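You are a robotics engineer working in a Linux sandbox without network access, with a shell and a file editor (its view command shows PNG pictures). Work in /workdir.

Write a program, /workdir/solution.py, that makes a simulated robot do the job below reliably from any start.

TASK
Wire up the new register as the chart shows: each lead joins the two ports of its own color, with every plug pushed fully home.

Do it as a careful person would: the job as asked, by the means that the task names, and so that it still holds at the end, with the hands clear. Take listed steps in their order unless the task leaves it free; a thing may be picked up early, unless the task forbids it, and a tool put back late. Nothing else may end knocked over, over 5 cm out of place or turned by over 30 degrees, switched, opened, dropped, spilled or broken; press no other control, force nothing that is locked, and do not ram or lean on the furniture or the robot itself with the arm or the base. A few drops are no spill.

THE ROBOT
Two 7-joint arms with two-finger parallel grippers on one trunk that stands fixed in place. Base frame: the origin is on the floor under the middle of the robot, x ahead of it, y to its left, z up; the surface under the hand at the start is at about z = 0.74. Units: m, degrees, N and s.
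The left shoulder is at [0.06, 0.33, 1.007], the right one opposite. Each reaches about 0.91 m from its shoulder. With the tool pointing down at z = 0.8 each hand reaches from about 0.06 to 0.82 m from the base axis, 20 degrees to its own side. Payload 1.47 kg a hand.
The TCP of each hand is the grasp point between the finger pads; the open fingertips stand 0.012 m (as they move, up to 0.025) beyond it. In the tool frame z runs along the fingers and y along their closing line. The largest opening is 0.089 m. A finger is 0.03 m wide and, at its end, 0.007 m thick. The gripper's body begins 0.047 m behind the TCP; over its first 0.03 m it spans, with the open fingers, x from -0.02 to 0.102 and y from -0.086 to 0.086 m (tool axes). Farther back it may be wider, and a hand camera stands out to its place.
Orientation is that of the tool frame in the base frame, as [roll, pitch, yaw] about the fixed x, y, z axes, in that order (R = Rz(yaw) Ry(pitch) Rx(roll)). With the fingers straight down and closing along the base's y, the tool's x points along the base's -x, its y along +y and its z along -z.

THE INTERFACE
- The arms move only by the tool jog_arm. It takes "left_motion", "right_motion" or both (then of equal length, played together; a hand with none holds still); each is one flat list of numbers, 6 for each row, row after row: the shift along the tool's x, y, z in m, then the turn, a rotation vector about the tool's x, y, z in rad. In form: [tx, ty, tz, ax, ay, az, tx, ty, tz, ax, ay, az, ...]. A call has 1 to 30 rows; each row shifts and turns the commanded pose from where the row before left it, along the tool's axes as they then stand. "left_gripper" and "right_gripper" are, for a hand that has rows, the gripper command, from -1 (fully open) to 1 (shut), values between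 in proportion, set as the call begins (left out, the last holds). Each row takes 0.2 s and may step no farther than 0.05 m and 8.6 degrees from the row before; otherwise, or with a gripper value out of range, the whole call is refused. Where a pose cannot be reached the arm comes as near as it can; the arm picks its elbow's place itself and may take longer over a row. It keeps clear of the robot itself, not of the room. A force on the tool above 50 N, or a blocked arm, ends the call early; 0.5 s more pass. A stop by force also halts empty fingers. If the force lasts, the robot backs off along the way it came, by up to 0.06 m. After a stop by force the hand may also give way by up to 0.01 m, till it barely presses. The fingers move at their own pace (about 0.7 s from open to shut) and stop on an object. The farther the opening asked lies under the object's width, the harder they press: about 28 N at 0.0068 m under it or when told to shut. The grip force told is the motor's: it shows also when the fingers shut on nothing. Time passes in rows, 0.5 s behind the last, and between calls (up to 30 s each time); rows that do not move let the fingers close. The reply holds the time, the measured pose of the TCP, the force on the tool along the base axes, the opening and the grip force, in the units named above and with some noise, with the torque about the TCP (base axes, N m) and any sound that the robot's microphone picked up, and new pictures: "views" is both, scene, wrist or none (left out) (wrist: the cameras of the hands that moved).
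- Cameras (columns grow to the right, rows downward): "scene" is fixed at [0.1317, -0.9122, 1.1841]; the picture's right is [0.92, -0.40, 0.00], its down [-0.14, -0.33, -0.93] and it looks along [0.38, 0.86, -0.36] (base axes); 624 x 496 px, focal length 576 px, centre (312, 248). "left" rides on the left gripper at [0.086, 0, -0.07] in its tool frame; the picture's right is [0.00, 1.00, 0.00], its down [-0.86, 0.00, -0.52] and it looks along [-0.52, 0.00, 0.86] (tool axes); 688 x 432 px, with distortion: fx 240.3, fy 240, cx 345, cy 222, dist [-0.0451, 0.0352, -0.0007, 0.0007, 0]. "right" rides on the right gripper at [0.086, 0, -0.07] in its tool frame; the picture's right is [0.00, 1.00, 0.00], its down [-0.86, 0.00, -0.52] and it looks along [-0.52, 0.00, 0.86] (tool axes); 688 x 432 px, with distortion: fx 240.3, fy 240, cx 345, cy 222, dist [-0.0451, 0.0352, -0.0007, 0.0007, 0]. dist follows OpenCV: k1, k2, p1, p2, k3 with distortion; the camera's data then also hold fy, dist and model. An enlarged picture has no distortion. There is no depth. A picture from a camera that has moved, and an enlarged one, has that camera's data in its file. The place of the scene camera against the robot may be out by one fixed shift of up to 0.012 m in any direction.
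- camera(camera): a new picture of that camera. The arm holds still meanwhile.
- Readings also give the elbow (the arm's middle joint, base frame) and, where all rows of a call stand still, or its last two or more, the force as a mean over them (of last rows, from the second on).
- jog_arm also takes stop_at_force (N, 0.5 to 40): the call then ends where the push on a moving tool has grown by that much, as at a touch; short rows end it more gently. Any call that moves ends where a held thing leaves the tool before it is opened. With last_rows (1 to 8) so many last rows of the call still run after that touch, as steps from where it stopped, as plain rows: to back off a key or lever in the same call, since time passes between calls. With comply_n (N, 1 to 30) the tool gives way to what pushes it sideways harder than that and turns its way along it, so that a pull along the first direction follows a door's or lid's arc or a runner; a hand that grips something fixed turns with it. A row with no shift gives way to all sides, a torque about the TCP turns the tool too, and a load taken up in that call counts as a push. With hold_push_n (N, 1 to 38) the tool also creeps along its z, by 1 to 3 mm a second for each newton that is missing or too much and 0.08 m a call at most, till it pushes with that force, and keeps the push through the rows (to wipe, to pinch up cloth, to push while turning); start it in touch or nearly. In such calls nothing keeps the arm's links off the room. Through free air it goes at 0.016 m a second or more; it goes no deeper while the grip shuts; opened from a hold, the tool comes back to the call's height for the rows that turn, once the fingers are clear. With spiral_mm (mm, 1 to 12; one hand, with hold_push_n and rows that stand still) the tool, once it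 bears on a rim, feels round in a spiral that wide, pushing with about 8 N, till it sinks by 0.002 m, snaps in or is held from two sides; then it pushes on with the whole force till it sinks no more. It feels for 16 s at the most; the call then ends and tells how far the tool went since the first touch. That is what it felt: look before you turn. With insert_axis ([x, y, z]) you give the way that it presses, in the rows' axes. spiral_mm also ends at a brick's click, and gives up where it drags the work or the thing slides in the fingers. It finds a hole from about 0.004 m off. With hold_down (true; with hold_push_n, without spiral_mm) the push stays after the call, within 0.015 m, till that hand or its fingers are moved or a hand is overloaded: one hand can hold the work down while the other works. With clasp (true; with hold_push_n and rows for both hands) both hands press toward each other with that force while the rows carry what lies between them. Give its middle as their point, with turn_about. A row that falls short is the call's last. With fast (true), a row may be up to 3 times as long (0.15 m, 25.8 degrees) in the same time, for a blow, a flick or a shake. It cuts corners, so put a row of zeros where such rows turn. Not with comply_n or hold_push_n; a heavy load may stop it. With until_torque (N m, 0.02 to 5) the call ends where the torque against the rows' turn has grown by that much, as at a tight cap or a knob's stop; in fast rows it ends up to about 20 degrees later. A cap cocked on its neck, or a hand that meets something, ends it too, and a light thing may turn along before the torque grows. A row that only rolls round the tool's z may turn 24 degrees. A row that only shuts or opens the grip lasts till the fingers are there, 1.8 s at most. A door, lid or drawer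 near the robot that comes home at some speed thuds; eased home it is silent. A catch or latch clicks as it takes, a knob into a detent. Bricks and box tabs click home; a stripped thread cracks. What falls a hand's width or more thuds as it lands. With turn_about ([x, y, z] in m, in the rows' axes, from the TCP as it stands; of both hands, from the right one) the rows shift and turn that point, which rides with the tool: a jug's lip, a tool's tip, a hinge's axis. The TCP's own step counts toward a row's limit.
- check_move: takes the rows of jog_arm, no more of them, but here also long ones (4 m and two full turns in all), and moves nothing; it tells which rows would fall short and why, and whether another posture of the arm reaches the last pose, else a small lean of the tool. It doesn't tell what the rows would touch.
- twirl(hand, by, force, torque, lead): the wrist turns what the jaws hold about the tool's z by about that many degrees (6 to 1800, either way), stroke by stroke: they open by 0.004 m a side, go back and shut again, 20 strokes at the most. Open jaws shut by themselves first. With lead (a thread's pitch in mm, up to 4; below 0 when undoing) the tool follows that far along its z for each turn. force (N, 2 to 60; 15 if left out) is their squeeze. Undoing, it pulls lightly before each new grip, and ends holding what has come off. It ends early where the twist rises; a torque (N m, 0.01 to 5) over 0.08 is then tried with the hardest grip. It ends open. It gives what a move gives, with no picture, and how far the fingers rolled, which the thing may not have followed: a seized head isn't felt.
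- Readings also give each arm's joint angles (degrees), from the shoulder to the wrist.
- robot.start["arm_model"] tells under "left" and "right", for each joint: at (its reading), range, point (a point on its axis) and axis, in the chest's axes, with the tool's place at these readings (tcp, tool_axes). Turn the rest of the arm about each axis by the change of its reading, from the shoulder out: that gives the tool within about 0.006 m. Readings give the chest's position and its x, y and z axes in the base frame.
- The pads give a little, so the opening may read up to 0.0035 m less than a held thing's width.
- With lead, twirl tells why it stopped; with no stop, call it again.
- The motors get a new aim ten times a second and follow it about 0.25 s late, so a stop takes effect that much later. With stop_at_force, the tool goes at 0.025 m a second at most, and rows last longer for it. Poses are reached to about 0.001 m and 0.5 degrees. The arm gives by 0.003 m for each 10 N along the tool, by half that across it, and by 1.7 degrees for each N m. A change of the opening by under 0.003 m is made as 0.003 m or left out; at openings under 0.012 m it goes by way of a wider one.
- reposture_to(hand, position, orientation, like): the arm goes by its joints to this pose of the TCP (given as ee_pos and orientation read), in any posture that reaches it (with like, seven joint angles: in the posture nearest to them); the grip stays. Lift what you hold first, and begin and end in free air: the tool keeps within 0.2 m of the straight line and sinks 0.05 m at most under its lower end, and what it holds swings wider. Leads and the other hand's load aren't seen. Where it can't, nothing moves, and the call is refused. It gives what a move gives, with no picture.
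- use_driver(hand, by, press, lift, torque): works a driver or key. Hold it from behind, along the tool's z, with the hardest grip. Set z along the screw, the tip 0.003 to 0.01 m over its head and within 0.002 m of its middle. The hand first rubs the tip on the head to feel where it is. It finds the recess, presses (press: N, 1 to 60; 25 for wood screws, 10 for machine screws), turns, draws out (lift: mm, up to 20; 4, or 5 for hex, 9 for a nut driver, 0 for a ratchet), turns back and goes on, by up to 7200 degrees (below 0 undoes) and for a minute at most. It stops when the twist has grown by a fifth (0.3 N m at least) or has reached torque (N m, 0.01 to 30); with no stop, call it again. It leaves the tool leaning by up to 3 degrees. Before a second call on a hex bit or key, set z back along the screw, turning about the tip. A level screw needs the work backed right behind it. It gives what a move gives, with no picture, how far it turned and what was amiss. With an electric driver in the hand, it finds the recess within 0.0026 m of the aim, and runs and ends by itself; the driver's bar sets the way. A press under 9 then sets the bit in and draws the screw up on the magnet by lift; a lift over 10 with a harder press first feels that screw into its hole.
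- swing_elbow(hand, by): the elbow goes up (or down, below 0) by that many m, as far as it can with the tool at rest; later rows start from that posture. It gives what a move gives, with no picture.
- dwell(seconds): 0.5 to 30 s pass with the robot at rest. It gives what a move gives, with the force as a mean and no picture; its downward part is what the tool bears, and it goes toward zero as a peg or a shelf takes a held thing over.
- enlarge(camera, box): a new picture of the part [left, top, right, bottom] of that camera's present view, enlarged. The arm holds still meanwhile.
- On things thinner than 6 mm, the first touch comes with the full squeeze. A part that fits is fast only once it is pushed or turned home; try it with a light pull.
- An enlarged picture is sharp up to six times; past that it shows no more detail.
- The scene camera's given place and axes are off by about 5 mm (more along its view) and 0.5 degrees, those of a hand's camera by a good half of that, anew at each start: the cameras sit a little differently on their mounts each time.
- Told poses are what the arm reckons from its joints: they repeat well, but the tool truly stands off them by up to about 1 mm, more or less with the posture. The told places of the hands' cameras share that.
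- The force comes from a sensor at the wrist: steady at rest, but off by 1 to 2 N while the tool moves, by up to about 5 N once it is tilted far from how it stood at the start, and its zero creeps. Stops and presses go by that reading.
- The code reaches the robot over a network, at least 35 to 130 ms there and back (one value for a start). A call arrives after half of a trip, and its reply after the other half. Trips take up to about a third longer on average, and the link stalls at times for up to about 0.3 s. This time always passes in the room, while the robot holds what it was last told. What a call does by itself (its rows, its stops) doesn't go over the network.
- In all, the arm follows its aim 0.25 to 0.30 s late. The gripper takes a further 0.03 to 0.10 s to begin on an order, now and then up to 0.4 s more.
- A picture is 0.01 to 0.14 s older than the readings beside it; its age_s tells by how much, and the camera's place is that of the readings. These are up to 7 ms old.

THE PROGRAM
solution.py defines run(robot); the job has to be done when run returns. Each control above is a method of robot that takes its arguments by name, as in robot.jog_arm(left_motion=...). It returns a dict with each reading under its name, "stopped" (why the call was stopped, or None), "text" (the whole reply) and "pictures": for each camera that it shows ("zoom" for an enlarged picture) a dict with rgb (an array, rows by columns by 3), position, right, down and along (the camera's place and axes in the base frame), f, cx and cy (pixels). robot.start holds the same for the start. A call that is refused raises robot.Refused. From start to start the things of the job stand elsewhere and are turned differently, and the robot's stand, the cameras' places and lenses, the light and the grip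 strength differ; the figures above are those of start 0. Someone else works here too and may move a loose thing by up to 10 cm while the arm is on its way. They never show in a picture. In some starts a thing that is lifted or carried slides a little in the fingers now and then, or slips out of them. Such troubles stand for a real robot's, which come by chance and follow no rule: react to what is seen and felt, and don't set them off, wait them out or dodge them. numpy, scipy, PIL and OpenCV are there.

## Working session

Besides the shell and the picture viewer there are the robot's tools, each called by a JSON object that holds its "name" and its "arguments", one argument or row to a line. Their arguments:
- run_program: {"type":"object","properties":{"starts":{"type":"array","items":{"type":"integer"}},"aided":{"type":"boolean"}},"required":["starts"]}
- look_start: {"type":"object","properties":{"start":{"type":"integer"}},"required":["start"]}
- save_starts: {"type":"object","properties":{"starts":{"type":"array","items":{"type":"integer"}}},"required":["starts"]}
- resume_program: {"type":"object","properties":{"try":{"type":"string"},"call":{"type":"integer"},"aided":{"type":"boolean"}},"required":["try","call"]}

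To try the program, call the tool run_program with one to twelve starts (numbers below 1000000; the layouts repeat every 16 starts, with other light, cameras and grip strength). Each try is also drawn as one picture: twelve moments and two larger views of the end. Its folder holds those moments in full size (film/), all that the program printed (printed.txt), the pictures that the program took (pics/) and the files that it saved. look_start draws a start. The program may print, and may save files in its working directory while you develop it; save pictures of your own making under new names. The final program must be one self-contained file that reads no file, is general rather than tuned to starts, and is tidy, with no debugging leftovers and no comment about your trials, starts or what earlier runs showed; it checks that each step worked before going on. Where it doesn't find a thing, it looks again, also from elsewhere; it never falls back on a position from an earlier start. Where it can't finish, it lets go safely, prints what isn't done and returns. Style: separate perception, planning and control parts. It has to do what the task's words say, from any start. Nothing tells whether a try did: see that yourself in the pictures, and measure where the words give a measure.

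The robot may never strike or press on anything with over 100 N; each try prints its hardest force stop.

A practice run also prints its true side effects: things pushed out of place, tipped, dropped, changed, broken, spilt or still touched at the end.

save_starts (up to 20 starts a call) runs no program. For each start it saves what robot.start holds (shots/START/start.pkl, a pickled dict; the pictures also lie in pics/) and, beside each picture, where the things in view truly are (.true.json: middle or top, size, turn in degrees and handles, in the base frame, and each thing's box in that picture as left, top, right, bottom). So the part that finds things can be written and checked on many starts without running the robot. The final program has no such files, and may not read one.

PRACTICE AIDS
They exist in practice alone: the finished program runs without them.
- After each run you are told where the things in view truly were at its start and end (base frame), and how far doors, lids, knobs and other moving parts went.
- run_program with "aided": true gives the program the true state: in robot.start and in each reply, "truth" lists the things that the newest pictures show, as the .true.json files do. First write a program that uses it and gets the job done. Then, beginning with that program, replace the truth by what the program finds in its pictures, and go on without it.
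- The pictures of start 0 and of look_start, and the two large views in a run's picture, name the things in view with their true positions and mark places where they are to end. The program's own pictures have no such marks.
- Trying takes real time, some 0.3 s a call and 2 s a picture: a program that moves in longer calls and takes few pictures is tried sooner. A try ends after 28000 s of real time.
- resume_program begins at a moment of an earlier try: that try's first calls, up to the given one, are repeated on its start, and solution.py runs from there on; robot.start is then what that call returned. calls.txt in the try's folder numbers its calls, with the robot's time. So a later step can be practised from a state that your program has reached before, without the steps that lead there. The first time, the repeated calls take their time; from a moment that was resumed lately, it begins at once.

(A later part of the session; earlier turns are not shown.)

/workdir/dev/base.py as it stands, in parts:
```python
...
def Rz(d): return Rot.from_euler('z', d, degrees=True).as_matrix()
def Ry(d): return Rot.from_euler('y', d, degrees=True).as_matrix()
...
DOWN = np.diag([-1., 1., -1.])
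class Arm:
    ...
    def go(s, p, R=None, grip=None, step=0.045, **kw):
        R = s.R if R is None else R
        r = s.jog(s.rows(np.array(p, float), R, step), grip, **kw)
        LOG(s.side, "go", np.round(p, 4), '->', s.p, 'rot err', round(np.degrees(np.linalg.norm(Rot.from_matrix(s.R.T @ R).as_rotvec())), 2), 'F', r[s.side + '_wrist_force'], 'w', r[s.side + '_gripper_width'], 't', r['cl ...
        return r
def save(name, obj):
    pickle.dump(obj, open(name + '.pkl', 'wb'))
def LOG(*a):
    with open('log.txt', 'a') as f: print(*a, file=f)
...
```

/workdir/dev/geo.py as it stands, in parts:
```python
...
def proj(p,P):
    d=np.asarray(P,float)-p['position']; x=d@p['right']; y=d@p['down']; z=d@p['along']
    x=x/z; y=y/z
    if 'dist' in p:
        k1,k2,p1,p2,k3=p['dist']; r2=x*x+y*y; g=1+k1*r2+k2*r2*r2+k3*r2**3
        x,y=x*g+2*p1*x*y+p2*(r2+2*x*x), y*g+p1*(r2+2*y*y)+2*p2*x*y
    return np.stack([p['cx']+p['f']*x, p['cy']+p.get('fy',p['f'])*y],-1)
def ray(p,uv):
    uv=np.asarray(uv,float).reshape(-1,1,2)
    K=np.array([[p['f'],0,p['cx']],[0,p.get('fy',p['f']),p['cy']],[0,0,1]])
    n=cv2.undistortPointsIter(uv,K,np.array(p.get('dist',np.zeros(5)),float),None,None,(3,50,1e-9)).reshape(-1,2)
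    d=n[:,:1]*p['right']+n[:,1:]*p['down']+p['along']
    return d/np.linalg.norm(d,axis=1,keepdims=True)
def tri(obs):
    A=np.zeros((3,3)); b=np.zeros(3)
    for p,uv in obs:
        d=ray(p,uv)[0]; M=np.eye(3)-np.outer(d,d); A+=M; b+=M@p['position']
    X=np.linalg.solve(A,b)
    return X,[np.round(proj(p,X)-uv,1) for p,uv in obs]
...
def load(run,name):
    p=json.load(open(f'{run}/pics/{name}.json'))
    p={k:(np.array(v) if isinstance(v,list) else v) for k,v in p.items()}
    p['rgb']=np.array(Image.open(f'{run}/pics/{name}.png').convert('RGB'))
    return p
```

View /tmp/a.png

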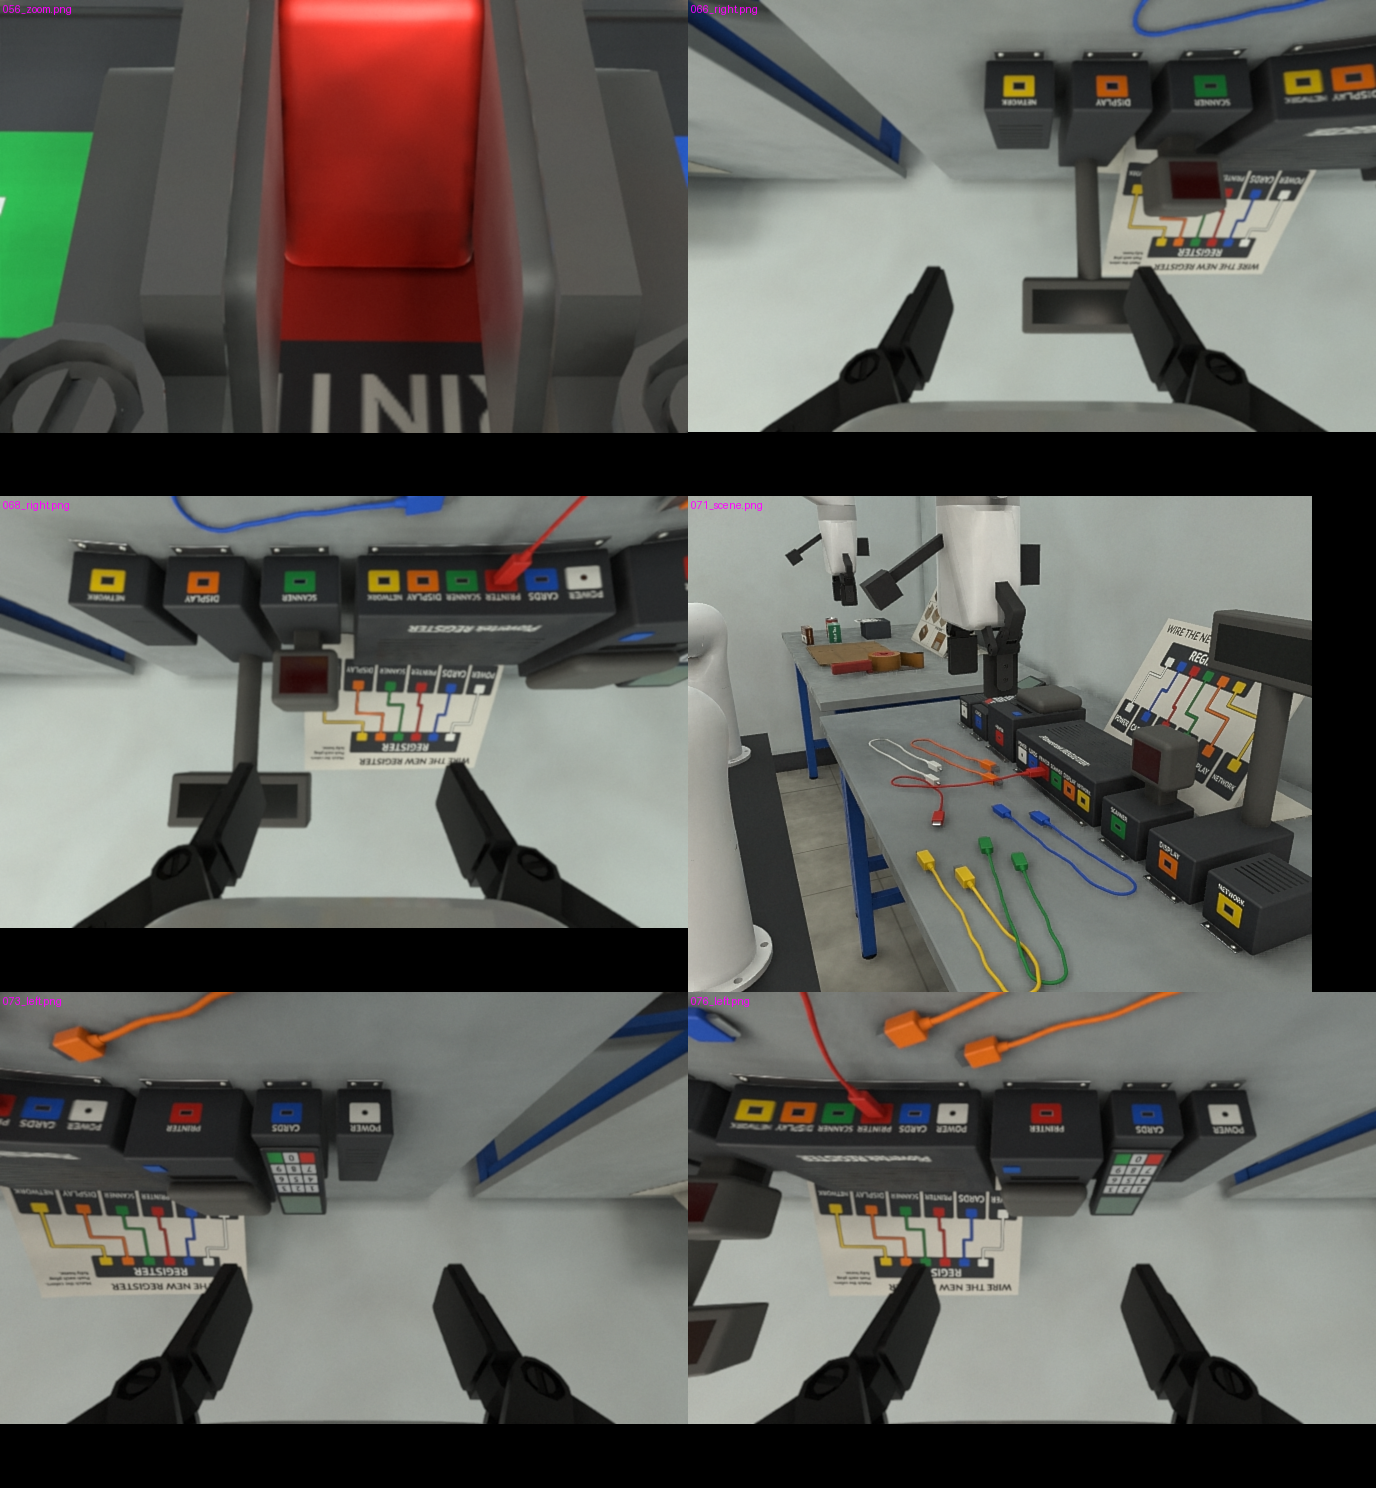

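```bash
cd /workdir; cat > /tmp/t.py <<'EOF'
import sys; sys.path.insert(0,'dev')
from geo import *
r='runs/006_start0'
a=load(r,'066_right'); b=load(r,'068_right'); s=load(r,'071_scene'); c=load(r,'073_left'); d=load(r,'075_left')
def T(n,*o): X,e=tri(list(o)); print(n,np.round(X,4),e)
T('scanner win top a',(a,(1172-688,199)),(b,(281,694-496)))
T('scanner win top b',(a,(1222-688,198)),(b,(327,693-496)))
T('scanner win bot',(a,(1174-688,167)),(b,(282,659-496)))
T('display top -y',(a,(1023-688,332)),(b,(169,826-496)))
T('display bot -y',(a,(1023-688,279)),(b,(172,775-496)))
T('yellow p',(a,(1019-688,86)),(b,(107,580-496)))
T('orange p',(a,(1111-688,86)),(b,(203,582-496)))
T('green p',(a,(1210-688,86)),(b,(300,581-496)))
T('yellow r',(a,(1303-688,81)),(b,(383,580-496)))
T('white r',(c,(89,1110-992)),(d,(953-688,1113-992)))
T('red p',(c,(186,1112-992)),(d,(1046-688,1113-992)))
T('blue p',(c,(286,1112-992)),(d,(1147-688,1113-992)))
T('white p',(c,(364,1112-992)),(d,(1224-688,1114-992)))
T('printer button',(c,(155,1169-992)),(d,(1011-688,1169-992)))
T('cards green key',(c,(273,1157-992)),(d,(1121-688,1158-992)))
T('cards top',(c,(326,1214-992)),(d,(1132-688,1215-992)))
# gripper box on the far side, from the first zoom
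z=load('runs/002_start0','001_zoom')
for n,uv,y in (('box top front',(574,110),-0.25-0.017),('box bot front',(574,195),-0.25-0.017),('body front',(529,100),-0.25),('fingertip',(526,431),-0.25-0.05),('cam low',(236,247),-0.25-0.012),('cam back',(190,192),-0.25+0.012)):
    dd=ray(z,uv)[0]; X=z['position']+dd*(y-z['position'][1])/dd[1]; print(n,np.round(X-[0.3894,-0.25,1.0557],4))
EOF
python3 /tmp/t.py; grep -E "go" runs/006_start0/log.txt | tail -6
```

```text
right go [ 0.4 -0.4  0.9] -> [ 0.3996 -0.3999  0.9002] rot err 0.14 F [0.2, 0.1, 0.0] w 0.0888 t 65.5 [42.9, -30.6, -52.1, 146.3, -28.7, 57.1, -168.5]
right go [ 0.47 -0.5   0.99] -> [ 0.4708 -0.4994  0.9903] rot err 0.33 F [1.5, -2.6, 1.1] w 0.0888 t 67.6 [31.3, -48.7, -68.8, 154.1, -67.4, 12.2, -163.6]
right go [ 0.47 -0.25  0.99] -> [ 0.4702 -0.2508  0.9907] rot err 0.12 F [1.2, -2.5, 1.6] w 0.0888 t 70.2 [23.2, -33.3, -18.6, 159.0, -81.4, 12.3, -101.7]
right go [ 0.35 -0.4   1.05] -> [ 0.3501 -0.4005  1.0494] rot err 0.2 F [0.3, 0.3, 0.1] w 0.0888 t 73.1 [42.6, -49.2, -37.3, 133.2, -27.1, 89.5, -163.6]
left go [0.47 0.3  0.97] -> [0.4697 0.3007 0.9701] rot err 0.1 F [-0.3, -2.1, 0.5] w 0.0888 t 75.8 [14.3, -31.7, -20.6, 162.3, -63.6, 5.7, -126.5]
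left go [0.47 0.1  0.97] -> [0.4699 0.1009 0.9691] rot err 0.1 F [-0.3, -1.9, 0.1] w 0.0888 t 78.3 [19.3, -17.0, 12.8, 146.8, -62.9, 21.4, -92.8]Traceback (most recent call last):
  File "/tmp/t.py", line 4, in <module>
    a=load(r,'066_right'); b=load(r,'068_right'); s=load(r,'071_scene'); c=load(r,'073_left'); d=load(r,'075_left')
                                                                                                 ~~~~^^^^^^^^^^^^^^
  File "/workdir/dev/geo.py", line 27, in load
    p=json.load(open(f'{run}/pics/{name}.json'))
                ~~~~^^^^^^^^^^^^^^^^^^^^^^^^^^^
FileNotFoundError: [Errno 2] No such file or directory: 'runs/006_start0/pics/075_left.json'
```

```bash
cd /workdir; ls runs/006_start0/pics | tr '\n' ' '; sed -i "s/075_left/076_left/" /tmp/t.py; python3 /tmp/t.py
```

```text
050_scene.json 050_scene.png 056_zoom.json 056_zoom.png 066_right.json 066_right.png 068_right.json 068_right.png 071_scene.json 071_scene.png 073_left.json 073_left.png 076_left.json 076_left.png scanner win top a [ 0.6469 -0.3291  0.896 ] [array([-0. ,  0.3]), array([-0. , -0.3])]
scanner win top b [ 0.6405 -0.2721  0.8962] [array([-0. ,  0.5]), array([-0. , -0.6])]
scanner win bot [ 0.639  -0.3275  0.8558] [array([ 0.2, -1.1]), array([0. , 1.1])]
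display top -y [ 0.7352 -0.5138  1.0767] [array([ 0. , -0.1]), array([-0. ,  0.1])]
display bot -y [ 0.7311 -0.5146  1.0005] [array([0. , 0.8]), array([ 0.1, -0.8])]
yellow p [ 0.6033 -0.517   0.7768] [array([0. , 0.1]), array([-0.1, -0.1])]
orange p [ 0.6043 -0.4127  0.7755] [array([-0. ,  0.4]), array([-0.1, -0.4])]
green p [ 0.6032 -0.3016  0.7757] [array([-0.1,  0.2]), array([-0. , -0.2])]
yellow r [ 0.6008 -0.208   0.776 ] [array([-0.4,  0.6]), array([ 0. , -0.5])]
white r [0.5966 0.0087 0.7811] [array([0.3, 0.6]), array([-0. , -0.5])]
red p [0.5977 0.1154 0.7805] [array([0.2, 0.6]), array([ 0. , -0.6])]
blue p [0.5975 0.2317 0.7804] [array([0. , 0.1]), array([ 0. , -0.1])]
white p [0.5989 0.3216 0.7801] [array([-0. ,  0.5]), array([ 0.2, -0.6])]
printer button [0.6181 0.075  0.8418] [array([ 0. , -0.1]), array([0. , 0.1])]
cards green key [0.6313 0.21   0.8201] [array([0. , 0.2]), array([ 0. , -0.2])]
cards top [0.7518 0.2679 0.8639] [array([0. , 0.3]), array([ 0. , -0.3])]
box top front [ 0.0379 -0.017   0.1158]
box bot front [ 0.0381 -0.017   0.0809]
body front [0.0242 0.     0.1197]
fingertip [ 0.0009 -0.05   -0.0133]
cam low [-0.1105 -0.012   0.0644]
cam back [-0.1226  0.012   0.0847]
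```

```bash
cd /workdir; cat > /tmp/t.py <<'EOF'
import pickle, json, numpy as np
from scipy.spatial.transform import Rotation as Rot
S=set()
for i in range(16):
    s=pickle.load(open(f'shots/{i}/start.pkl','rb'))
    for c in ('left','right','scene'):
        for t in json.load(open(f'shots/{i}/pics/000_{c}.true.json'))['things']:
            if 'size' in t: S.add((t['name'],tuple(t['size']),tuple(t.get('foot_top_z')),t.get('tilt')))
    if i<5:
      for c in ('left','right'):
        p=s['pictures'][c]; R=Rot.from_euler('xyz',s[c+'_orientation'],degrees=True).as_matrix()
        print(i,c,np.round(R.T@(p['position']-s[c+'_ee_pos']),4),np.round(R.T@p['along'],4),np.round(R.T@p['right'],4),p['f'],p['cx'],p['cy'],p['dist'])
for x in sorted(S): print(x)
EOF
python3 /tmp/t.py
cat dev/base.py > solution.py; cat >> solution.py <<'EOF'
def both(robot, sh, L, Rt, pl, pr, R):
    n = max(len(L.rows(np.array(pl), R)), len(Rt.rows(np.array(pr), R)))
    def rows(a, p):
        p0, R0 = a.p, a.R; rv = Rot.from_matrix(R0.T @ R).as_rotvec()
        return [float(v) for k in range(n) for v in np.r_[(R0 @ Rot.from_rotvec(rv * k / n).as_matrix()).T @ (np.array(p) - p0) / n, rv / n]]
    sh['last'] = r = robot.jog_arm(left_motion=rows(L, pl), right_motion=rows(Rt, pr))
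    LOG(r['text'])
def run(robot):
    sh = {'last': robot.start}
    L, Rt = Arm(robot, 'left', sh), Arm(robot, 'right', sh)
    data = {}
    def keep(n, r): data[n] = {'pic': list(r['pictures'].values())[0], 'state': {k: v for k, v in sh['last'].items() if k != 'pictures'}, 'truth': r.get('truth')}
    cam = np.array([0.086, 0, -0.07])
    for name, R, c in (('survey', Ry(-20) @ DOWN, [0.30, 0.22, 1.05]), ('calib', Ry(12) @ DOWN, [0.30, 0.22, 1.08]), ('over', Ry(12) @ DOWN, [0.45, 0.22, 1.08])):
        pl = np.array(c) - R @ cam; pr = pl * [1, -1, 1] + [0, -0.1, 0]
        both(robot, sh, L, Rt, pl, pr, R)
        for s in ('left', 'right'):
            if name == 'calib': keep(name + s, robot.enlarge(camera=s, box=[195, 200, 495, 388]))
            else: keep(name + s, robot.camera(camera=s))
    save('data', data)
EOF
```

```text
0 left [ 0.0852 -0.0005 -0.071 ] [-0.5175 -0.0015  0.8557] [-1.0e-04  1.0e+00  1.7e-03] 240.3 345.0 222.0 [-0.0451  0.0352 -0.0007  0.0007  0.    ]
0 right [ 0.0855  0.0006 -0.0707] [-0.5175 -0.0029  0.8557] [-8.0e-04  1.0e+00  2.9e-03] 240.3 345.0 222.0 [-0.0451  0.0352 -0.0007  0.0007  0.    ]
1 left [ 0.0853 -0.0005 -0.0714] [-0.5163 -0.      0.8564] [-2.e-04  1.e+00 -0.e+00] 240.3 345.0 222.0 [-0.0451  0.0352 -0.0007  0.0007  0.    ]
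1 right [ 0.0855  0.0004 -0.0706] [-5.167e-01 -2.000e-04  8.562e-01] [0.0013 1.     0.0011] 240.3 345.0 222.0 [-0.0451  0.0352 -0.0007  0.0007  0.    ]
2 left [ 0.0855 -0.0006 -0.0712] [-5.176e-01 -3.000e-04  8.557e-01] [-1.e-04  1.e+00  4.e-04] 240.3 345.0 222.0 [-0.0451  0.0352 -0.0007  0.0007  0.    ]
2 right [ 0.0854  0.0003 -0.0707] [-5.183e-01 -6.000e-04  8.551e-01] [-4.e-04  1.e+00  5.e-04] 240.3 345.0 222.0 [-0.0451  0.0352 -0.0007  0.0007  0.    ]
3 left [ 0.0856 -0.0004 -0.071 ] [-0.5177 -0.0021  0.8556] [-0.0018  1.      0.0013] 240.3 345.0 222.0 [-0.0451  0.0352 -0.0007  0.0007  0.    ]
3 right [ 0.0853  0.0001 -0.0707] [-5.167e-01 -2.000e-04  8.563e-01] [-2.e-04  1.e+00  2.e-04] 240.3 345.0 222.0 [-0.0451  0.0352 -0.0007  0.0007  0.    ]
4 left [ 0.0855 -0.0006 -0.0711] [-5.149e-01  4.000e-04  8.573e-01] [1.2e-03 1.0e+00 2.0e-04] 240.3 345.0 222.0 [-0.0451  0.0352 -0.0007  0.0007  0.    ]
4 right [ 0.0854  0.0006 -0.0709] [-5.160e-01 -4.000e-04  8.566e-01] [0.0012 1.     0.0013] 240.3 345.0 222.0 [-0.0451  0.0352 -0.0007  0.0007  0.    ]
('blue plug', (0.018, 0.011, 0.051), (0.74, 0.751), 90)
('blue plug', (0.018, 0.011, 0.051), (0.74, 0.752), 89)
('blue plug', (0.018, 0.011, 0.051), (0.74, 0.753), 88)
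('green plug', (0.018, 0.011, 0.051), (0.74, 0.751), 90)
('green plug', (0.018, 0.011, 0.051), (0.74, 0.752), 89)
('orange plug', (0.017, 0.014, 0.055), (0.74, 0.754), 89)
('orange plug', (0.017, 0.014, 0.055), (0.74, 0.754), 90)
('red plug', (0.018, 0.011, 0.051), (0.74, 0.751), 89)
('red plug', (0.018, 0.011, 0.051), (0.74, 0.751), 90)
('red plug', (0.018, 0.011, 0.051), (0.74, 0.753), 87)
('white plug', (0.013, 0.013, 0.052), (0.739, 0.755), 87)
('white plug', (0.013, 0.013, 0.052), (0.74, 0.753), 90)
('white plug', (0.013, 0.013, 0.052), (0.74, 0.754), 89)
```

{"name": "run_program", "arguments": {
  "starts": [0,1,3,4,6,10,11,13],
  "aided": true
}}

```text
start 0: the program ran to its end; ended at 5 s after 9 calls; force stops 0; side effects: none; picture: runs/007_start0/film.png
truly, at the start (base frame, m): white lead middle [0.402, 0.199, 0.743]; white plug middle [0.426, 0.032, 0.746], turned -166.0 degrees; white plug middle [0.451, 0.094, 0.746], turned -166.0 degrees; blue lead middle [0.531, -0.299, 0.743]; blue plug middle [0.492, -0.135, 0.745], turned 8.0 degrees; blue plug middle [0.537, -0.184, 0.745], turned 8.0 degrees; red lead middle [0.327, 0.037, 0.743]; red plug middle [0.344, -0.131, 0.745], turned -168.0 degrees; red plug middle [0.371, -0.07, 0.745], turned -168.0 degrees; green lead middle [0.405, -0.393, 0.743]; green plug middle [0.425, -0.226, 0.745], turned -13.0 degrees; green plug middle [0.45, -0.287, 0.745], turned -13.0 degrees; orange lead middle [0.493, 0.157, 0.743]; orange plug middle [0.526, -0.011, 0.747], turned -163.0 degrees; orange plug middle [0.548, 0.052, 0.747], turned -163.0 degrees; yellow lead middle [0.351, -0.403, 0.744]
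truly, at the end (base frame, m): white lead middle [0.402, 0.199, 0.743]; white plug middle [0.426, 0.032, 0.746], turned -166.0 degrees; white plug middle [0.451, 0.094, 0.746], turned -166.0 degrees; blue lead middle [0.531, -0.299, 0.743]; blue plug middle [0.492, -0.135, 0.745], turned 8.0 degrees; blue plug middle [0.537, -0.184, 0.745], turned 8.0 degrees; red lead middle [0.327, 0.037, 0.743]; red plug middle [0.344, -0.131, 0.745], turned -168.0 degrees; red plug middle [0.371, -0.07, 0.745], turned -168.0 degrees; green lead middle [0.405, -0.393, 0.743]; green plug middle [0.425, -0.226, 0.745], turned -13.0 degrees; green plug middle [0.45, -0.287, 0.745], turned -13.0 degrees; orange lead middle [0.493, 0.157, 0.743]; orange plug middle [0.526, -0.011, 0.747], turned -163.0 degrees; orange plug middle [0.548, 0.052, 0.747], turned -163.0 degrees; yellow lead middle [0.351, -0.403, 0.744]

start 1: the program ran to its end; ended at 5 s after 9 calls; force stops 0; side effects: none; picture: runs/007_start1/film.png
truly, at the start (base frame, m): white lead middle [0.457, 0.227, 0.743]; white plug middle [0.429, 0.061, 0.746], turned 177.0 degrees; white plug middle [0.471, 0.112, 0.746], turned 177.0 degrees; blue lead middle [0.455, -0.395, 0.743]; blue plug middle [0.541, -0.253, 0.745], turned -37.0 degrees; blue plug middle [0.542, -0.316, 0.745], turned -38.0 degrees; red lead middle [0.363, 0.145, 0.743]; red plug middle [0.334, -0.021, 0.745], turned 176.0 degrees; red plug middle [0.377, 0.03, 0.745], turned 176.0 degrees; green lead middle [0.538, -0.255, 0.745]; green plug middle [0.478, -0.102, 0.745], turned 21.0 degrees; green plug middle [0.534, -0.138, 0.745], turned 21.0 degrees; orange lead middle [0.52, 0.154, 0.743]; orange plug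 middle [0.509, -0.016, 0.747], turned -178.0 degrees; orange plug middle [0.546, 0.039, 0.747], turned -178.0 degrees; yellow lead middle [0.373, -0.365, 0.744]
truly, at the end (base frame, m): white lead middle [0.457, 0.227, 0.743]; white plug middle [0.429, 0.061, 0.746], turned 177.0 degrees; white plug middle [0.471, 0.112, 0.746], turned 177.0 degrees; blue lead middle [0.455, -0.395, 0.743]; blue plug middle [0.541, -0.253, 0.745], turned -37.0 degrees; blue plug middle [0.542, -0.316, 0.745], turned -38.0 degrees; red lead middle [0.363, 0.145, 0.743]; red plug middle [0.334, -0.021, 0.745], turned 176.0 degrees; red plug middle [0.377, 0.03, 0.745], turned 176.0 degrees; green lead middle [0.538, -0.255, 0.745]; green plug middle [0.478, -0.102, 0.745], turned 21.0 degrees; green plug middle [0.534, -0.138, 0.745], turned 21.0 degrees; orange lead middle [0.52, 0.154, 0.743]; orange plug middle [0.509, -0.016, 0.747], turned -178.0 degrees; orange plug middle [0.546, 0.039, 0.747], turned -178.0 degrees; yellow lead middle [0.373, -0.365, 0.744]

start 3: the program ran to its end; ended at 5 s after 9 calls; force stops 0; side effects: none; picture: runs/007_start3/film.png
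truly, at the start (base frame, m): white lead middle [0.584, 0.041, 0.743]; white plug middle [0.507, -0.111, 0.746], turned 164.0 degrees; white plug middle [0.553, -0.065, 0.747], turned 150.0 degrees; blue lead middle [0.634, -0.375, 0.743]; blue plug middle [0.579, -0.218, 0.745], turned 20.0 degrees; blue plug middle [0.634, -0.256, 0.745], turned 20.0 degrees; red lead middle [0.41, 0.041, 0.742]; red plug middle [0.437, -0.125, 0.745], turned -165.0 degrees; red plug middle [0.461, -0.063, 0.745], turned -165.0 degrees; green lead middle [0.515, -0.47, 0.743]; green plug middle [0.51, -0.302, 0.745], turned -4.0 degrees; green plug middle [0.545, -0.358, 0.745], turned -4.0 degrees; orange lead middle [0.562, 0.092, 0.745]; orange plug middle [0.62, -0.065, 0.747], turned -150.0 degrees; orange plug middle [0.632, -0.006, 0.747], turned -157.0 degrees; yellow lead middle [0.451, -0.43, 0.743]
truly, at the end (base frame, m): white lead middle [0.584, 0.041, 0.743]; white plug middle [0.507, -0.111, 0.746], turned 164.0 degrees; white plug middle [0.553, -0.065, 0.747], turned 150.0 degrees; blue lead middle [0.634, -0.375, 0.743]; blue plug middle [0.579, -0.218, 0.745], turned 20.0 degrees; blue plug middle [0.634, -0.256, 0.745], turned 20.0 degrees; red lead middle [0.41, 0.041, 0.742]; red plug middle [0.437, -0.125, 0.745], turned -165.0 degrees; red plug middle [0.461, -0.063, 0.745], turned -165.0 degrees; green lead middle [0.515, -0.47, 0.743]; green plug middle [0.51, -0.302, 0.745], turned -4.0 degrees; green plug middle [0.545, -0.358, 0.745], turned -4.0 degrees; orange lead middle [0.562, 0.092, 0.745]; orange plug middle [0.62, -0.065, 0.747], turned -150.0 degrees; orange plug middle [0.632, -0.006, 0.747], turned -157.0 degrees; yellow lead middle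 [0.451, -0.43, 0.743]

start 4: the program ran to its end; ended at 6 s after 9 calls; force stops 0; side effects: none; picture: runs/007_start4/film.png
truly, at the start (base frame, m): white lead middle [0.348, 0.159, 0.753]; white plug middle [0.43, 0.02, 0.746], turned -85.0 degrees; white plug middle [0.429, 0.075, 0.746], turned 102.0 degrees; blue lead middle [0.458, -0.337, 0.743]; blue plug middle [0.496, -0.173, 0.745], turned -18.0 degrees; blue plug middle [0.515, -0.236, 0.745], turned -20.0 degrees; red lead middle [0.269, 0.195, 0.724]; red plug middle [0.346, 0.033, 0.745], turned -155.0 degrees; red plug middle [0.334, 0.138, 0.746], turned -162.0 degrees; green lead middle [0.401, -0.342, 0.743]; green plug middle [0.372, -0.176, 0.745], turned 4.0 degrees; green plug middle [0.415, -0.227, 0.745], turned 3.0 degrees; orange lead middle [0.48, 0.094, 0.743]; orange plug middle [0.501, -0.076, 0.747], turned -167.0 degrees; orange plug middle [0.527, -0.014, 0.747], turned -167.0 degrees; yellow lead middle [0.282, -0.411, 0.736]
truly, at the end (base frame, m): white lead middle [0.348, 0.159, 0.753]; white plug middle [0.43, 0.02, 0.746], turned -85.0 degrees; white plug middle [0.429, 0.075, 0.746], turned 102.0 degrees; blue lead middle [0.458, -0.337, 0.743]; blue plug middle [0.496, -0.173, 0.745], turned -18.0 degrees; blue plug middle [0.515, -0.236, 0.745], turned -20.0 degrees; red lead middle [0.269, 0.195, 0.724]; red plug middle [0.346, 0.033, 0.745], turned -155.0 degrees; red plug middle [0.334, 0.138, 0.746], turned -162.0 degrees; green lead middle [0.401, -0.342, 0.743]; green plug middle [0.372, -0.176, 0.745], turned 4.0 degrees; green plug middle [0.415, -0.227, 0.745], turned 3.0 degrees; orange lead middle [0.48, 0.094, 0.743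]; orange plug middle [0.501, -0.076, 0.747], turned -167.0 degrees; orange plug middle [0.527, -0.014, 0.747], turned -167.0 degrees; yellow lead middle [0.282, -0.411, 0.736]

start 6: the program ran to its end; ended at 6 s after 9 calls; force stops 0; side effects: none; picture: runs/007_start6/film.png
truly, at the start (base frame, m): white lead middle [0.48, 0.267, 0.743]; white plug middle [0.531, 0.106, 0.746], turned -156.0 degrees; white plug middle [0.546, 0.171, 0.746], turned -156.0 degrees; blue lead middle [0.628, -0.274, 0.743]; blue plug middle [0.593, -0.112, 0.745], turned 12.0 degrees; blue plug middle [0.643, -0.156, 0.745], turned 12.0 degrees; red lead middle [0.407, 0.231, 0.742]; red plug middle [0.456, 0.069, 0.745], turned -157.0 degrees; red plug middle [0.471, 0.134, 0.745], turned -157.0 degrees; green lead middle [0.459, -0.334, 0.743]; green plug middle [0.518, -0.176, 0.745], turned -26.0 degrees; green plug middle [0.529, -0.242, 0.745], turned -26.0 degrees; orange lead middle [0.611, 0.144, 0.743]; orange plug middle [0.561, -0.019, 0.747], turned 169.0 degrees; orange plug middle [0.61, 0.026, 0.747], turned 169.0 degrees; yellow lead middle [0.406, -0.257, 0.742]
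truly, at the end (base frame, m): white lead middle [0.48, 0.267, 0.743]; white plug middle [0.531, 0.106, 0.746], turned -156.0 degrees; white plug middle [0.546, 0.171, 0.746], turned -156.0 degrees; blue lead middle [0.628, -0.274, 0.743]; blue plug middle [0.593, -0.112, 0.745], turned 12.0 degrees; blue plug middle [0.643, -0.156, 0.745], turned 12.0 degrees; red lead middle [0.407, 0.231, 0.742]; red plug middle [0.456, 0.069, 0.745], turned -157.0 degrees; red plug middle [0.471, 0.134, 0.745], turned -157.0 degrees; green lead middle [0.459, -0.334, 0.743]; green plug middle [0.518, -0.176, 0.745], turned -26.0 degrees; green plug middle [0.529, -0.242, 0.745], turned -26.0 degrees; orange lead middle [0.611, 0.144, 0.743]; orange plug middle [0.561, -0.019, 0.747], turned 169.0 degrees; orange plug middle [0.61, 0.026, 0.747], turned 169.0 degrees; yellow lead middle [0.406, -0.257, 0.742]

start 10: the program ran to its end; ended at 6 s after 9 calls; force stops 0; side effects: none; picture: runs/007_start10/film.png
truly, at the start (base frame, m): white lead middle [0.411, 0.015, 0.745]; white plug middle [0.473, -0.134, 0.746], turned -161.0 degrees; white plug middle [0.478, -0.085, 0.746], turned -152.0 degrees; blue lead middle [0.568, -0.502, 0.743]; blue plug middle [0.557, -0.334, 0.745], turned -2.0 degrees; blue plug middle [0.594, -0.389, 0.745], turned -2.0 degrees; red lead middle [0.379, -0.012, 0.744]; red plug middle [0.368, -0.181, 0.745], turned -178.0 degrees; red plug middle [0.404, -0.125, 0.745], turned -176.0 degrees; green lead middle [0.475, -0.419, 0.743]; green plug middle [0.465, -0.251, 0.745], turned 2.0 degrees; green plug middle [0.498, -0.305, 0.745], turned -7.0 degrees; orange lead middle [0.574, 0.108, 0.743]; orange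 plug middle [0.576, -0.063, 0.747], turned -173.0 degrees; orange plug middle [0.608, -0.004, 0.747], turned -173.0 degrees; yellow lead middle [0.375, -0.435, 0.743]
truly, at the end (base frame, m): white lead middle [0.411, 0.015, 0.745]; white plug middle [0.473, -0.134, 0.746], turned -161.0 degrees; white plug middle [0.478, -0.085, 0.746], turned -152.0 degrees; blue lead middle [0.568, -0.502, 0.743]; blue plug middle [0.557, -0.334, 0.745], turned -2.0 degrees; blue plug middle [0.594, -0.389, 0.745], turned -2.0 degrees; red lead middle [0.379, -0.012, 0.744]; red plug middle [0.368, -0.181, 0.745], turned -178.0 degrees; red plug middle [0.404, -0.125, 0.745], turned -176.0 degrees; green lead middle [0.475, -0.419, 0.743]; green plug middle [0.465, -0.251, 0.745], turned 2.0 degrees; green plug middle [0.498, -0.305, 0.745], turned -7.0 degrees; orange lead middle [0.574, 0.108, 0.743]; orange plug middle [0.576, -0.063, 0.747], turned -173.0 degrees; orange plug middle [0.608, -0.004, 0.747], turned -173.0 degrees; yellow lead middle [0.375, -0.435, 0.743]

start 11: the program ran to its end; ended at 6 s after 9 calls; force stops 0; side effects: none; picture: runs/007_start11/film.png
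truly, at the start (base frame, m): white lead middle [0.375, 0.254, 0.743]; white plug middle [0.372, 0.085, 0.746], turned -175.0 degrees; white plug middle [0.406, 0.142, 0.746], turned -175.0 degrees; blue lead middle [0.479, -0.366, 0.743]; blue plug middle [0.458, -0.201, 0.745], turned 1.0 degrees; blue plug middle [0.498, -0.251, 0.745], turned 1.0 degrees; red lead middle [0.312, 0.075, 0.743]; red plug middle [0.283, -0.091, 0.745], turned 176.0 degrees; red plug middle [0.326, -0.04, 0.745], turned 176.0 degrees; green lead middle [0.455, -0.233, 0.743]; green plug middle [0.436, -0.065, 0.745], turned 1.0 degrees; green plug middle [0.476, -0.119, 0.745], turned 1.0 degrees; orange lead middle [0.468, 0.204, 0.743]; orange plug middle [0.456, 0.033, 0.747], turned -178.0 degrees; orange plug middle [0.493, 0.088, 0.747], turned -178.0 degrees; yellow lead middle [0.313, -0.335, 0.743]
truly, at the end (base frame, m): white lead middle [0.375, 0.254, 0.743]; white plug middle [0.372, 0.085, 0.746], turned -175.0 degrees; white plug middle [0.406, 0.142, 0.746], turned -175.0 degrees; blue lead middle [0.479, -0.366, 0.743]; blue plug middle [0.458, -0.201, 0.745], turned 1.0 degrees; blue plug middle [0.498, -0.251, 0.745], turned 1.0 degrees; red lead middle [0.312, 0.075, 0.743]; red plug middle [0.283, -0.091, 0.745], turned 176.0 degrees; red plug middle [0.326, -0.04, 0.745], turned 176.0 degrees; green lead middle [0.455, -0.233, 0.743]; green plug middle [0.436, -0.065, 0.745], turned 1.0 degrees; green plug middle [0.476, -0.119, 0.745], turned 1.0 degrees; orange lead middle [0.468, 0.204, 0.743]; orange plug middle [0.456, 0.033, 0.747], turned -178.0 degrees; orange plug middle [0.493, 0.088, 0.747], turned -178.0 degrees; yellow lead middle [0.313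, -0.335, 0.743]

start 13: the program ran to its end; ended at 6 s after 9 calls; force stops 0; side effects: none; picture: runs/007_start13/film.png
truly, at the start (base frame, m): white lead middle [0.395, 0.21, 0.743]; white plug middle [0.351, 0.047, 0.746], turned 171.0 degrees; white plug middle [0.398, 0.094, 0.746], turned 171.0 degrees; blue lead middle [0.41, -0.247, 0.744]; blue plug middle [0.477, -0.094, 0.746], turned -31.0 degrees; blue plug middle [0.489, -0.159, 0.746], turned -30.0 degrees; red lead middle [0.327, 0.306, 0.743]; red plug middle [0.31, 0.138, 0.745], turned 180.0 degrees; red plug middle [0.349, 0.192, 0.745], turned 180.0 degrees; green lead middle [0.426, -0.174, 0.743]; green plug middle [0.351, -0.024, 0.745], turned 21.0 degrees; green plug middle [0.407, -0.059, 0.745], turned 22.0 degrees; orange lead middle [0.437, 0.188, 0.743]; orange plug middle [0.429, 0.02, 0.747], turned -156.0 degrees; orange plug middle [0.443, 0.085, 0.747], turned -156.0 degrees; yellow lead middle [0.262, -0.241, 0.743]
truly, at the end (base frame, m): white lead middle [0.395, 0.21, 0.743]; white plug middle [0.351, 0.047, 0.746], turned 171.0 degrees; white plug middle [0.398, 0.094, 0.746], turned 171.0 degrees; blue lead middle [0.41, -0.247, 0.744]; blue plug middle [0.477, -0.094, 0.746], turned -31.0 degrees; blue plug middle [0.489, -0.159, 0.746], turned -30.0 degrees; red lead middle [0.327, 0.306, 0.743]; red plug middle [0.31, 0.138, 0.745], turned 180.0 degrees; red plug middle [0.349, 0.192, 0.745], turned 180.0 degrees; green lead middle [0.426, -0.174, 0.743]; green plug middle [0.351, -0.024, 0.745], turned 21.0 degrees; green plug middle [0.407, -0.059, 0.745], turned 22.0 degrees; orange lead middle [0.437, 0.188, 0.743];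 orange plug middle [0.429, 0.02, 0.747], turned -156.0 degrees; orange plug middle [0.443, 0.085, 0.747], turned -156.0 degrees; yellow lead middle [0.262, -0.241, 0.743]
```

```bash
cd /workdir; ls -ld --time-style=full-iso runs/* | awk '{print $7,$9}'
```

```text
02:37:01.645827459 runs/002_start0
02:42:43.637841883 runs/003_start0
02:47:39.989854383 runs/004_start0
02:58:05.097880749 runs/005_start0
03:01:29.673889378 runs/006_start0
03:05:29.933899512 runs/007_start0
03:05:49.001900316 runs/007_start1
03:05:47.209900240 runs/007_start10
03:05:50.237900368 runs/007_start11
03:05:31.241899567 runs/007_start13
03:05:31.729899587 runs/007_start3
03:05:56.613900637 runs/007_start4
03:05:34.585899708 runs/007_start6
```

```bash
cd /workdir; cat > /tmp/t.py <<'EOF'
import pickle, numpy as np
from PIL import Image
rows=[]
for s in (1,4,6,13):
    d=pickle.load(open(f'runs/007_start{s}/data.pkl','rb'))
    side='left' if s in (4,13) else 'right'
    rows.append(np.hstack([d[n+side]['pic']['rgb'][:428] for n in ('survey','calib','over')]))
Image.fromarray(np.vstack(rows)).resize((1650,1370),Image.LANCZOS).save('/tmp/a.png')
EOF
python3 /tmp/t.py; grep -E "joint angles|STOP|short" runs/007_start6/log.txt
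```

```text
left_joint angles: [33.2, -38.0, -9.9, 147.9, -18.3, 52.7, -146.6]
right_joint angles: [58.2, -59.9, -40.8, 147.7, -47.3, 70.3, -139.5]
left_joint angles: [38.8, -20.0, -19.2, 129.9, -1.9, 80.2, -158.6]
right_joint angles: [70.7, -43.5, -53.3, 130.9, -27.8, 90.5, -147.7]
left_joint angles: [35.1, 10.0, -25.1, 99.8, 6.3, 82.9, -171.4]
right_joint angles: [112.4, -28.8, -96.5, 101.5, -24.8, 88.0, -158.3]
```

View /tmp/a.png

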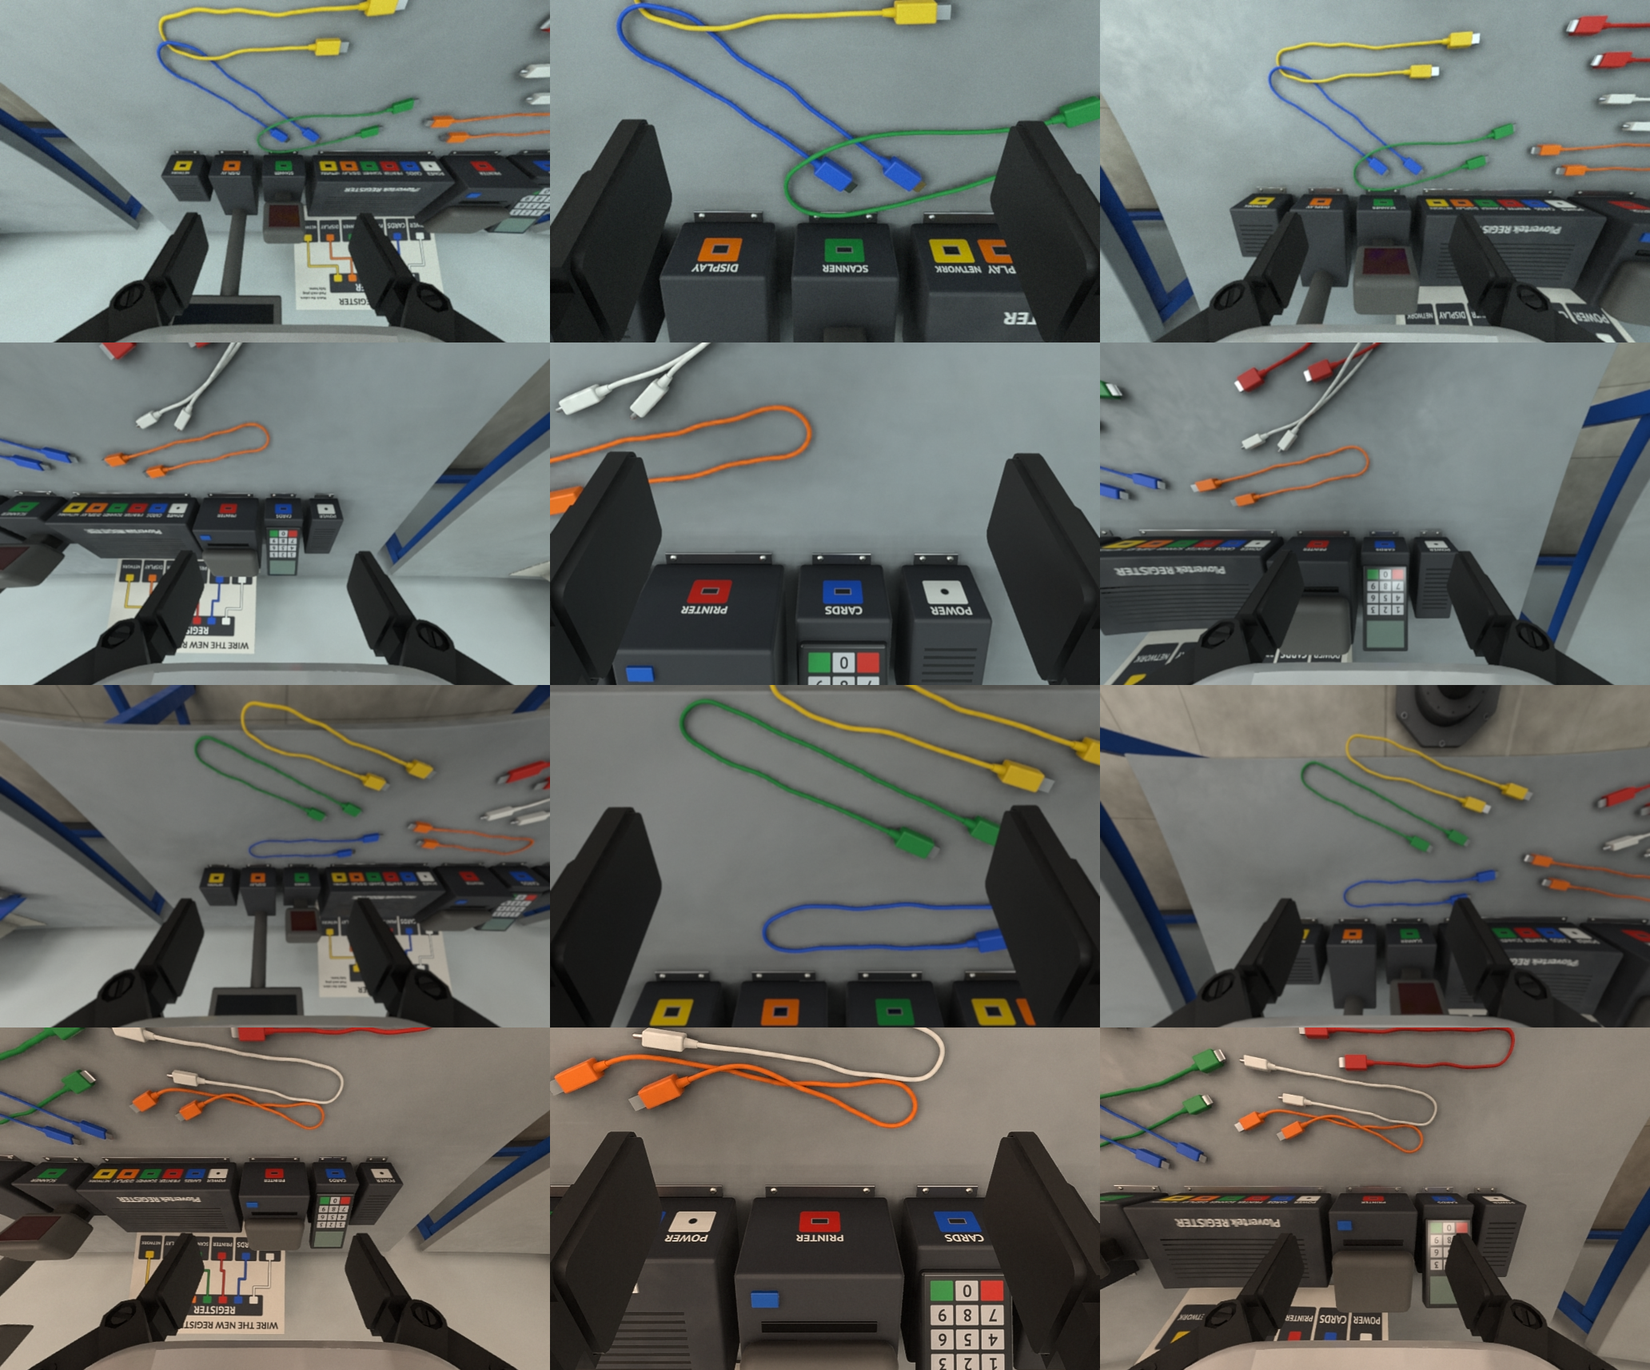

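```bash
cd /workdir; cat dev/base.py > solution.py; cat >> solution.py <<'EOF'
def run(robot):
    sh = {'last': robot.start}
    L, Rt = Arm(robot, 'left', sh), Arm(robot, 'right', sh)
    data = {}
    def keep(n, r): data[n] = {'pic': list(r['pictures'].values())[0], 'state': {k: v for k, v in sh['last'].items() if k != 'pictures'}, 'truth': r.get('truth')}
    def aim(arm, name, P, k):
        r = robot.camera(camera=arm.side); p = r['pictures'][arm.side]; keep(name + 'w', r)
        d = P - p['position']; u = p['cx'] + p['f'] * (d @ p['right']) / (d @ p['along']); v = p['cy'] + p['f'] * (d @ p['down']) / (d @ p['along'])
        keep(name, robot.enlarge(camera=arm.side, box=[int(u - 344 / k), int(max(0, v - 216 / k)), int(u + 344 / k), int(max(0, v - 216 / k) + 432 / k)]))
    L.go([0.33, 0.40, 1.05], DOWN)
    for name, c, yaw in (('red', [0.371, -0.07], -78), ('white', [0.426, 0.032], -76), ('orange', [0.526, -0.011], -73), ('yellow', [0.334, -0.228], 90)):
        P = np.array(c + [0.746])
        for j, (dy, back, h) in enumerate(((0, -0.06, 0.805), (-90, 0.01, 0.80))):
            y = (yaw if name != 'yellow' else -90) + (dy if name == 'yellow' and False else -dy)
            d = np.array([np.cos(np.radians(y)), np.sin(np.radians(y)), 0])
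            Rt.go([P[0] - back * d[0], P[1] - back * d[1], h], Rz(y) @ DOWN)
            if name == 'red' and j == 0: keep('fingers', robot.enlarge(camera='right', box=[195, 200, 495, 388]))
            aim(Rt, f'{name}{j}', P, 3 if j == 0 else 4)
    Rt.go([0.56, -0.19, 0.80], DOWN); aim(Rt, 'ports0', np.array([0.603, -0.19, 0.775]), 3)
    Rt.go([0.54, -0.01, 0.80], DOWN); aim(Rt, 'ports1', np.array([0.603, -0.01, 0.775]), 3)
    save('data', data)
EOF
cat > /tmp/t.py <<'EOF'
import sys; sys.path.insert(0,'dev')
from geo import *
for s in (0,1,3,4,6,10,11,13):
    d=pickle.load(open(f'runs/007_start{s}/data.pkl','rb'))
    for side in ('left','right'):
        p=d['over'+side]['pic']; im=p['rgb'].astype('f4')
        tab=np.median(im[60:200,150:540].reshape(-1,3),0)
        n=im/tab
        hsv=cv2.cvtColor(n,cv2.COLOR_RGB2HSV)
        out=[]
        for t in d['over'+side]['truth']:
            if 'plug' in t['name'] and not any(t['name'][:3]==o[:3] for o in out):
                u,v=proj(p,np.array(t['centre'])+[0,0,0.004]).round().astype(int)
                if 3<u<685 and 3<v<260: h=np.median(hsv[v-1:v+2,u-1:u+2].reshape(-1,3),0); out.append(f"{t['name'][:3]} {h[0]:.0f}/{h[1]:.2f}/{h[2]:.2f}")
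        print(s,side[0],tab,*out)
EOF
python3 /tmp/t.py
```

```text
0 l [142. 145. 141.] whi 34/0.06/1.59 blu 226/0.60/1.33 red 2/0.56/1.46 ora 22/0.80/1.60
0 r [142. 149. 143.] whi 28/0.06/1.57 blu 224/0.69/1.31 red 2/0.65/1.39 gre 132/0.52/1.02 ora 23/0.84/1.56
1 l [146. 144. 138.] whi 34/0.04/1.53 red 3/0.63/1.48 gre 129/0.47/1.07 ora 23/0.78/1.62
1 r [142. 158. 158.] whi 31/0.06/1.48 blu 223/0.71/1.30 red 2/0.70/1.35 gre 135/0.61/0.95 ora 24/0.84/1.54
3 l [135. 138. 134.] whi 19/0.04/1.60 blu 225/0.68/1.31 red 2/0.57/1.42 ora 22/0.85/1.52
3 r [149. 157. 154.] whi 20/0.04/1.59 blu 223/0.73/1.31 red 2/0.66/1.36 gre 135/0.60/0.99 ora 23/0.84/1.52
4 l [127. 137. 137.] whi 30/0.06/1.62 blu 226/0.60/1.36 red 2/0.64/1.35 ora 21/0.74/1.67
4 r [102. 114. 118.] whi 28/0.09/1.59 blu 224/0.70/1.34 red 3/0.77/1.27 gre 131/0.52/0.99 ora 22/0.84/1.68
6 l [154. 154. 150.] whi 41/0.04/1.45 blu 224/0.72/1.19 red 2/0.68/1.35 gre 132/0.54/0.97 ora 23/0.83/1.54
6 r [115. 116. 109.] whi 340/0.02/1.42 blu 224/0.76/1.24 red 2/0.76/1.28 gre 135/0.59/0.92 ora 22/0.85/1.50
10 l [120. 121. 119.] whi 28/0.07/1.80 red 2/0.56/1.55 ora 22/0.83/1.68
10 r [125. 127. 124.] whi 21/0.04/1.37 blu 224/0.69/1.30 red 1/0.64/1.40 gre 132/0.48/1.01 ora 22/0.83/1.41
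11 l [163. 166. 162.] whi 26/0.04/1.53 blu 225/0.53/1.48 red 2/0.59/1.50 gre 133/0.43/1.13 ora 23/0.73/1.56
11 r [140. 146. 147.] blu 224/0.66/1.29 red 3/0.72/1.36 gre 132/0.59/0.95 ora 24/0.84/1.50
13 l [130. 119. 107.] whi 24/0.03/1.69 blu 225/0.66/1.44 red 3/0.69/1.47 gre 131/0.48/1.18 ora 22/0.77/1.85
13 r [153. 152. 145.] blu 224/0.69/1.27 gre 131/0.54/1.03 ora 23/0.81/1.66
```

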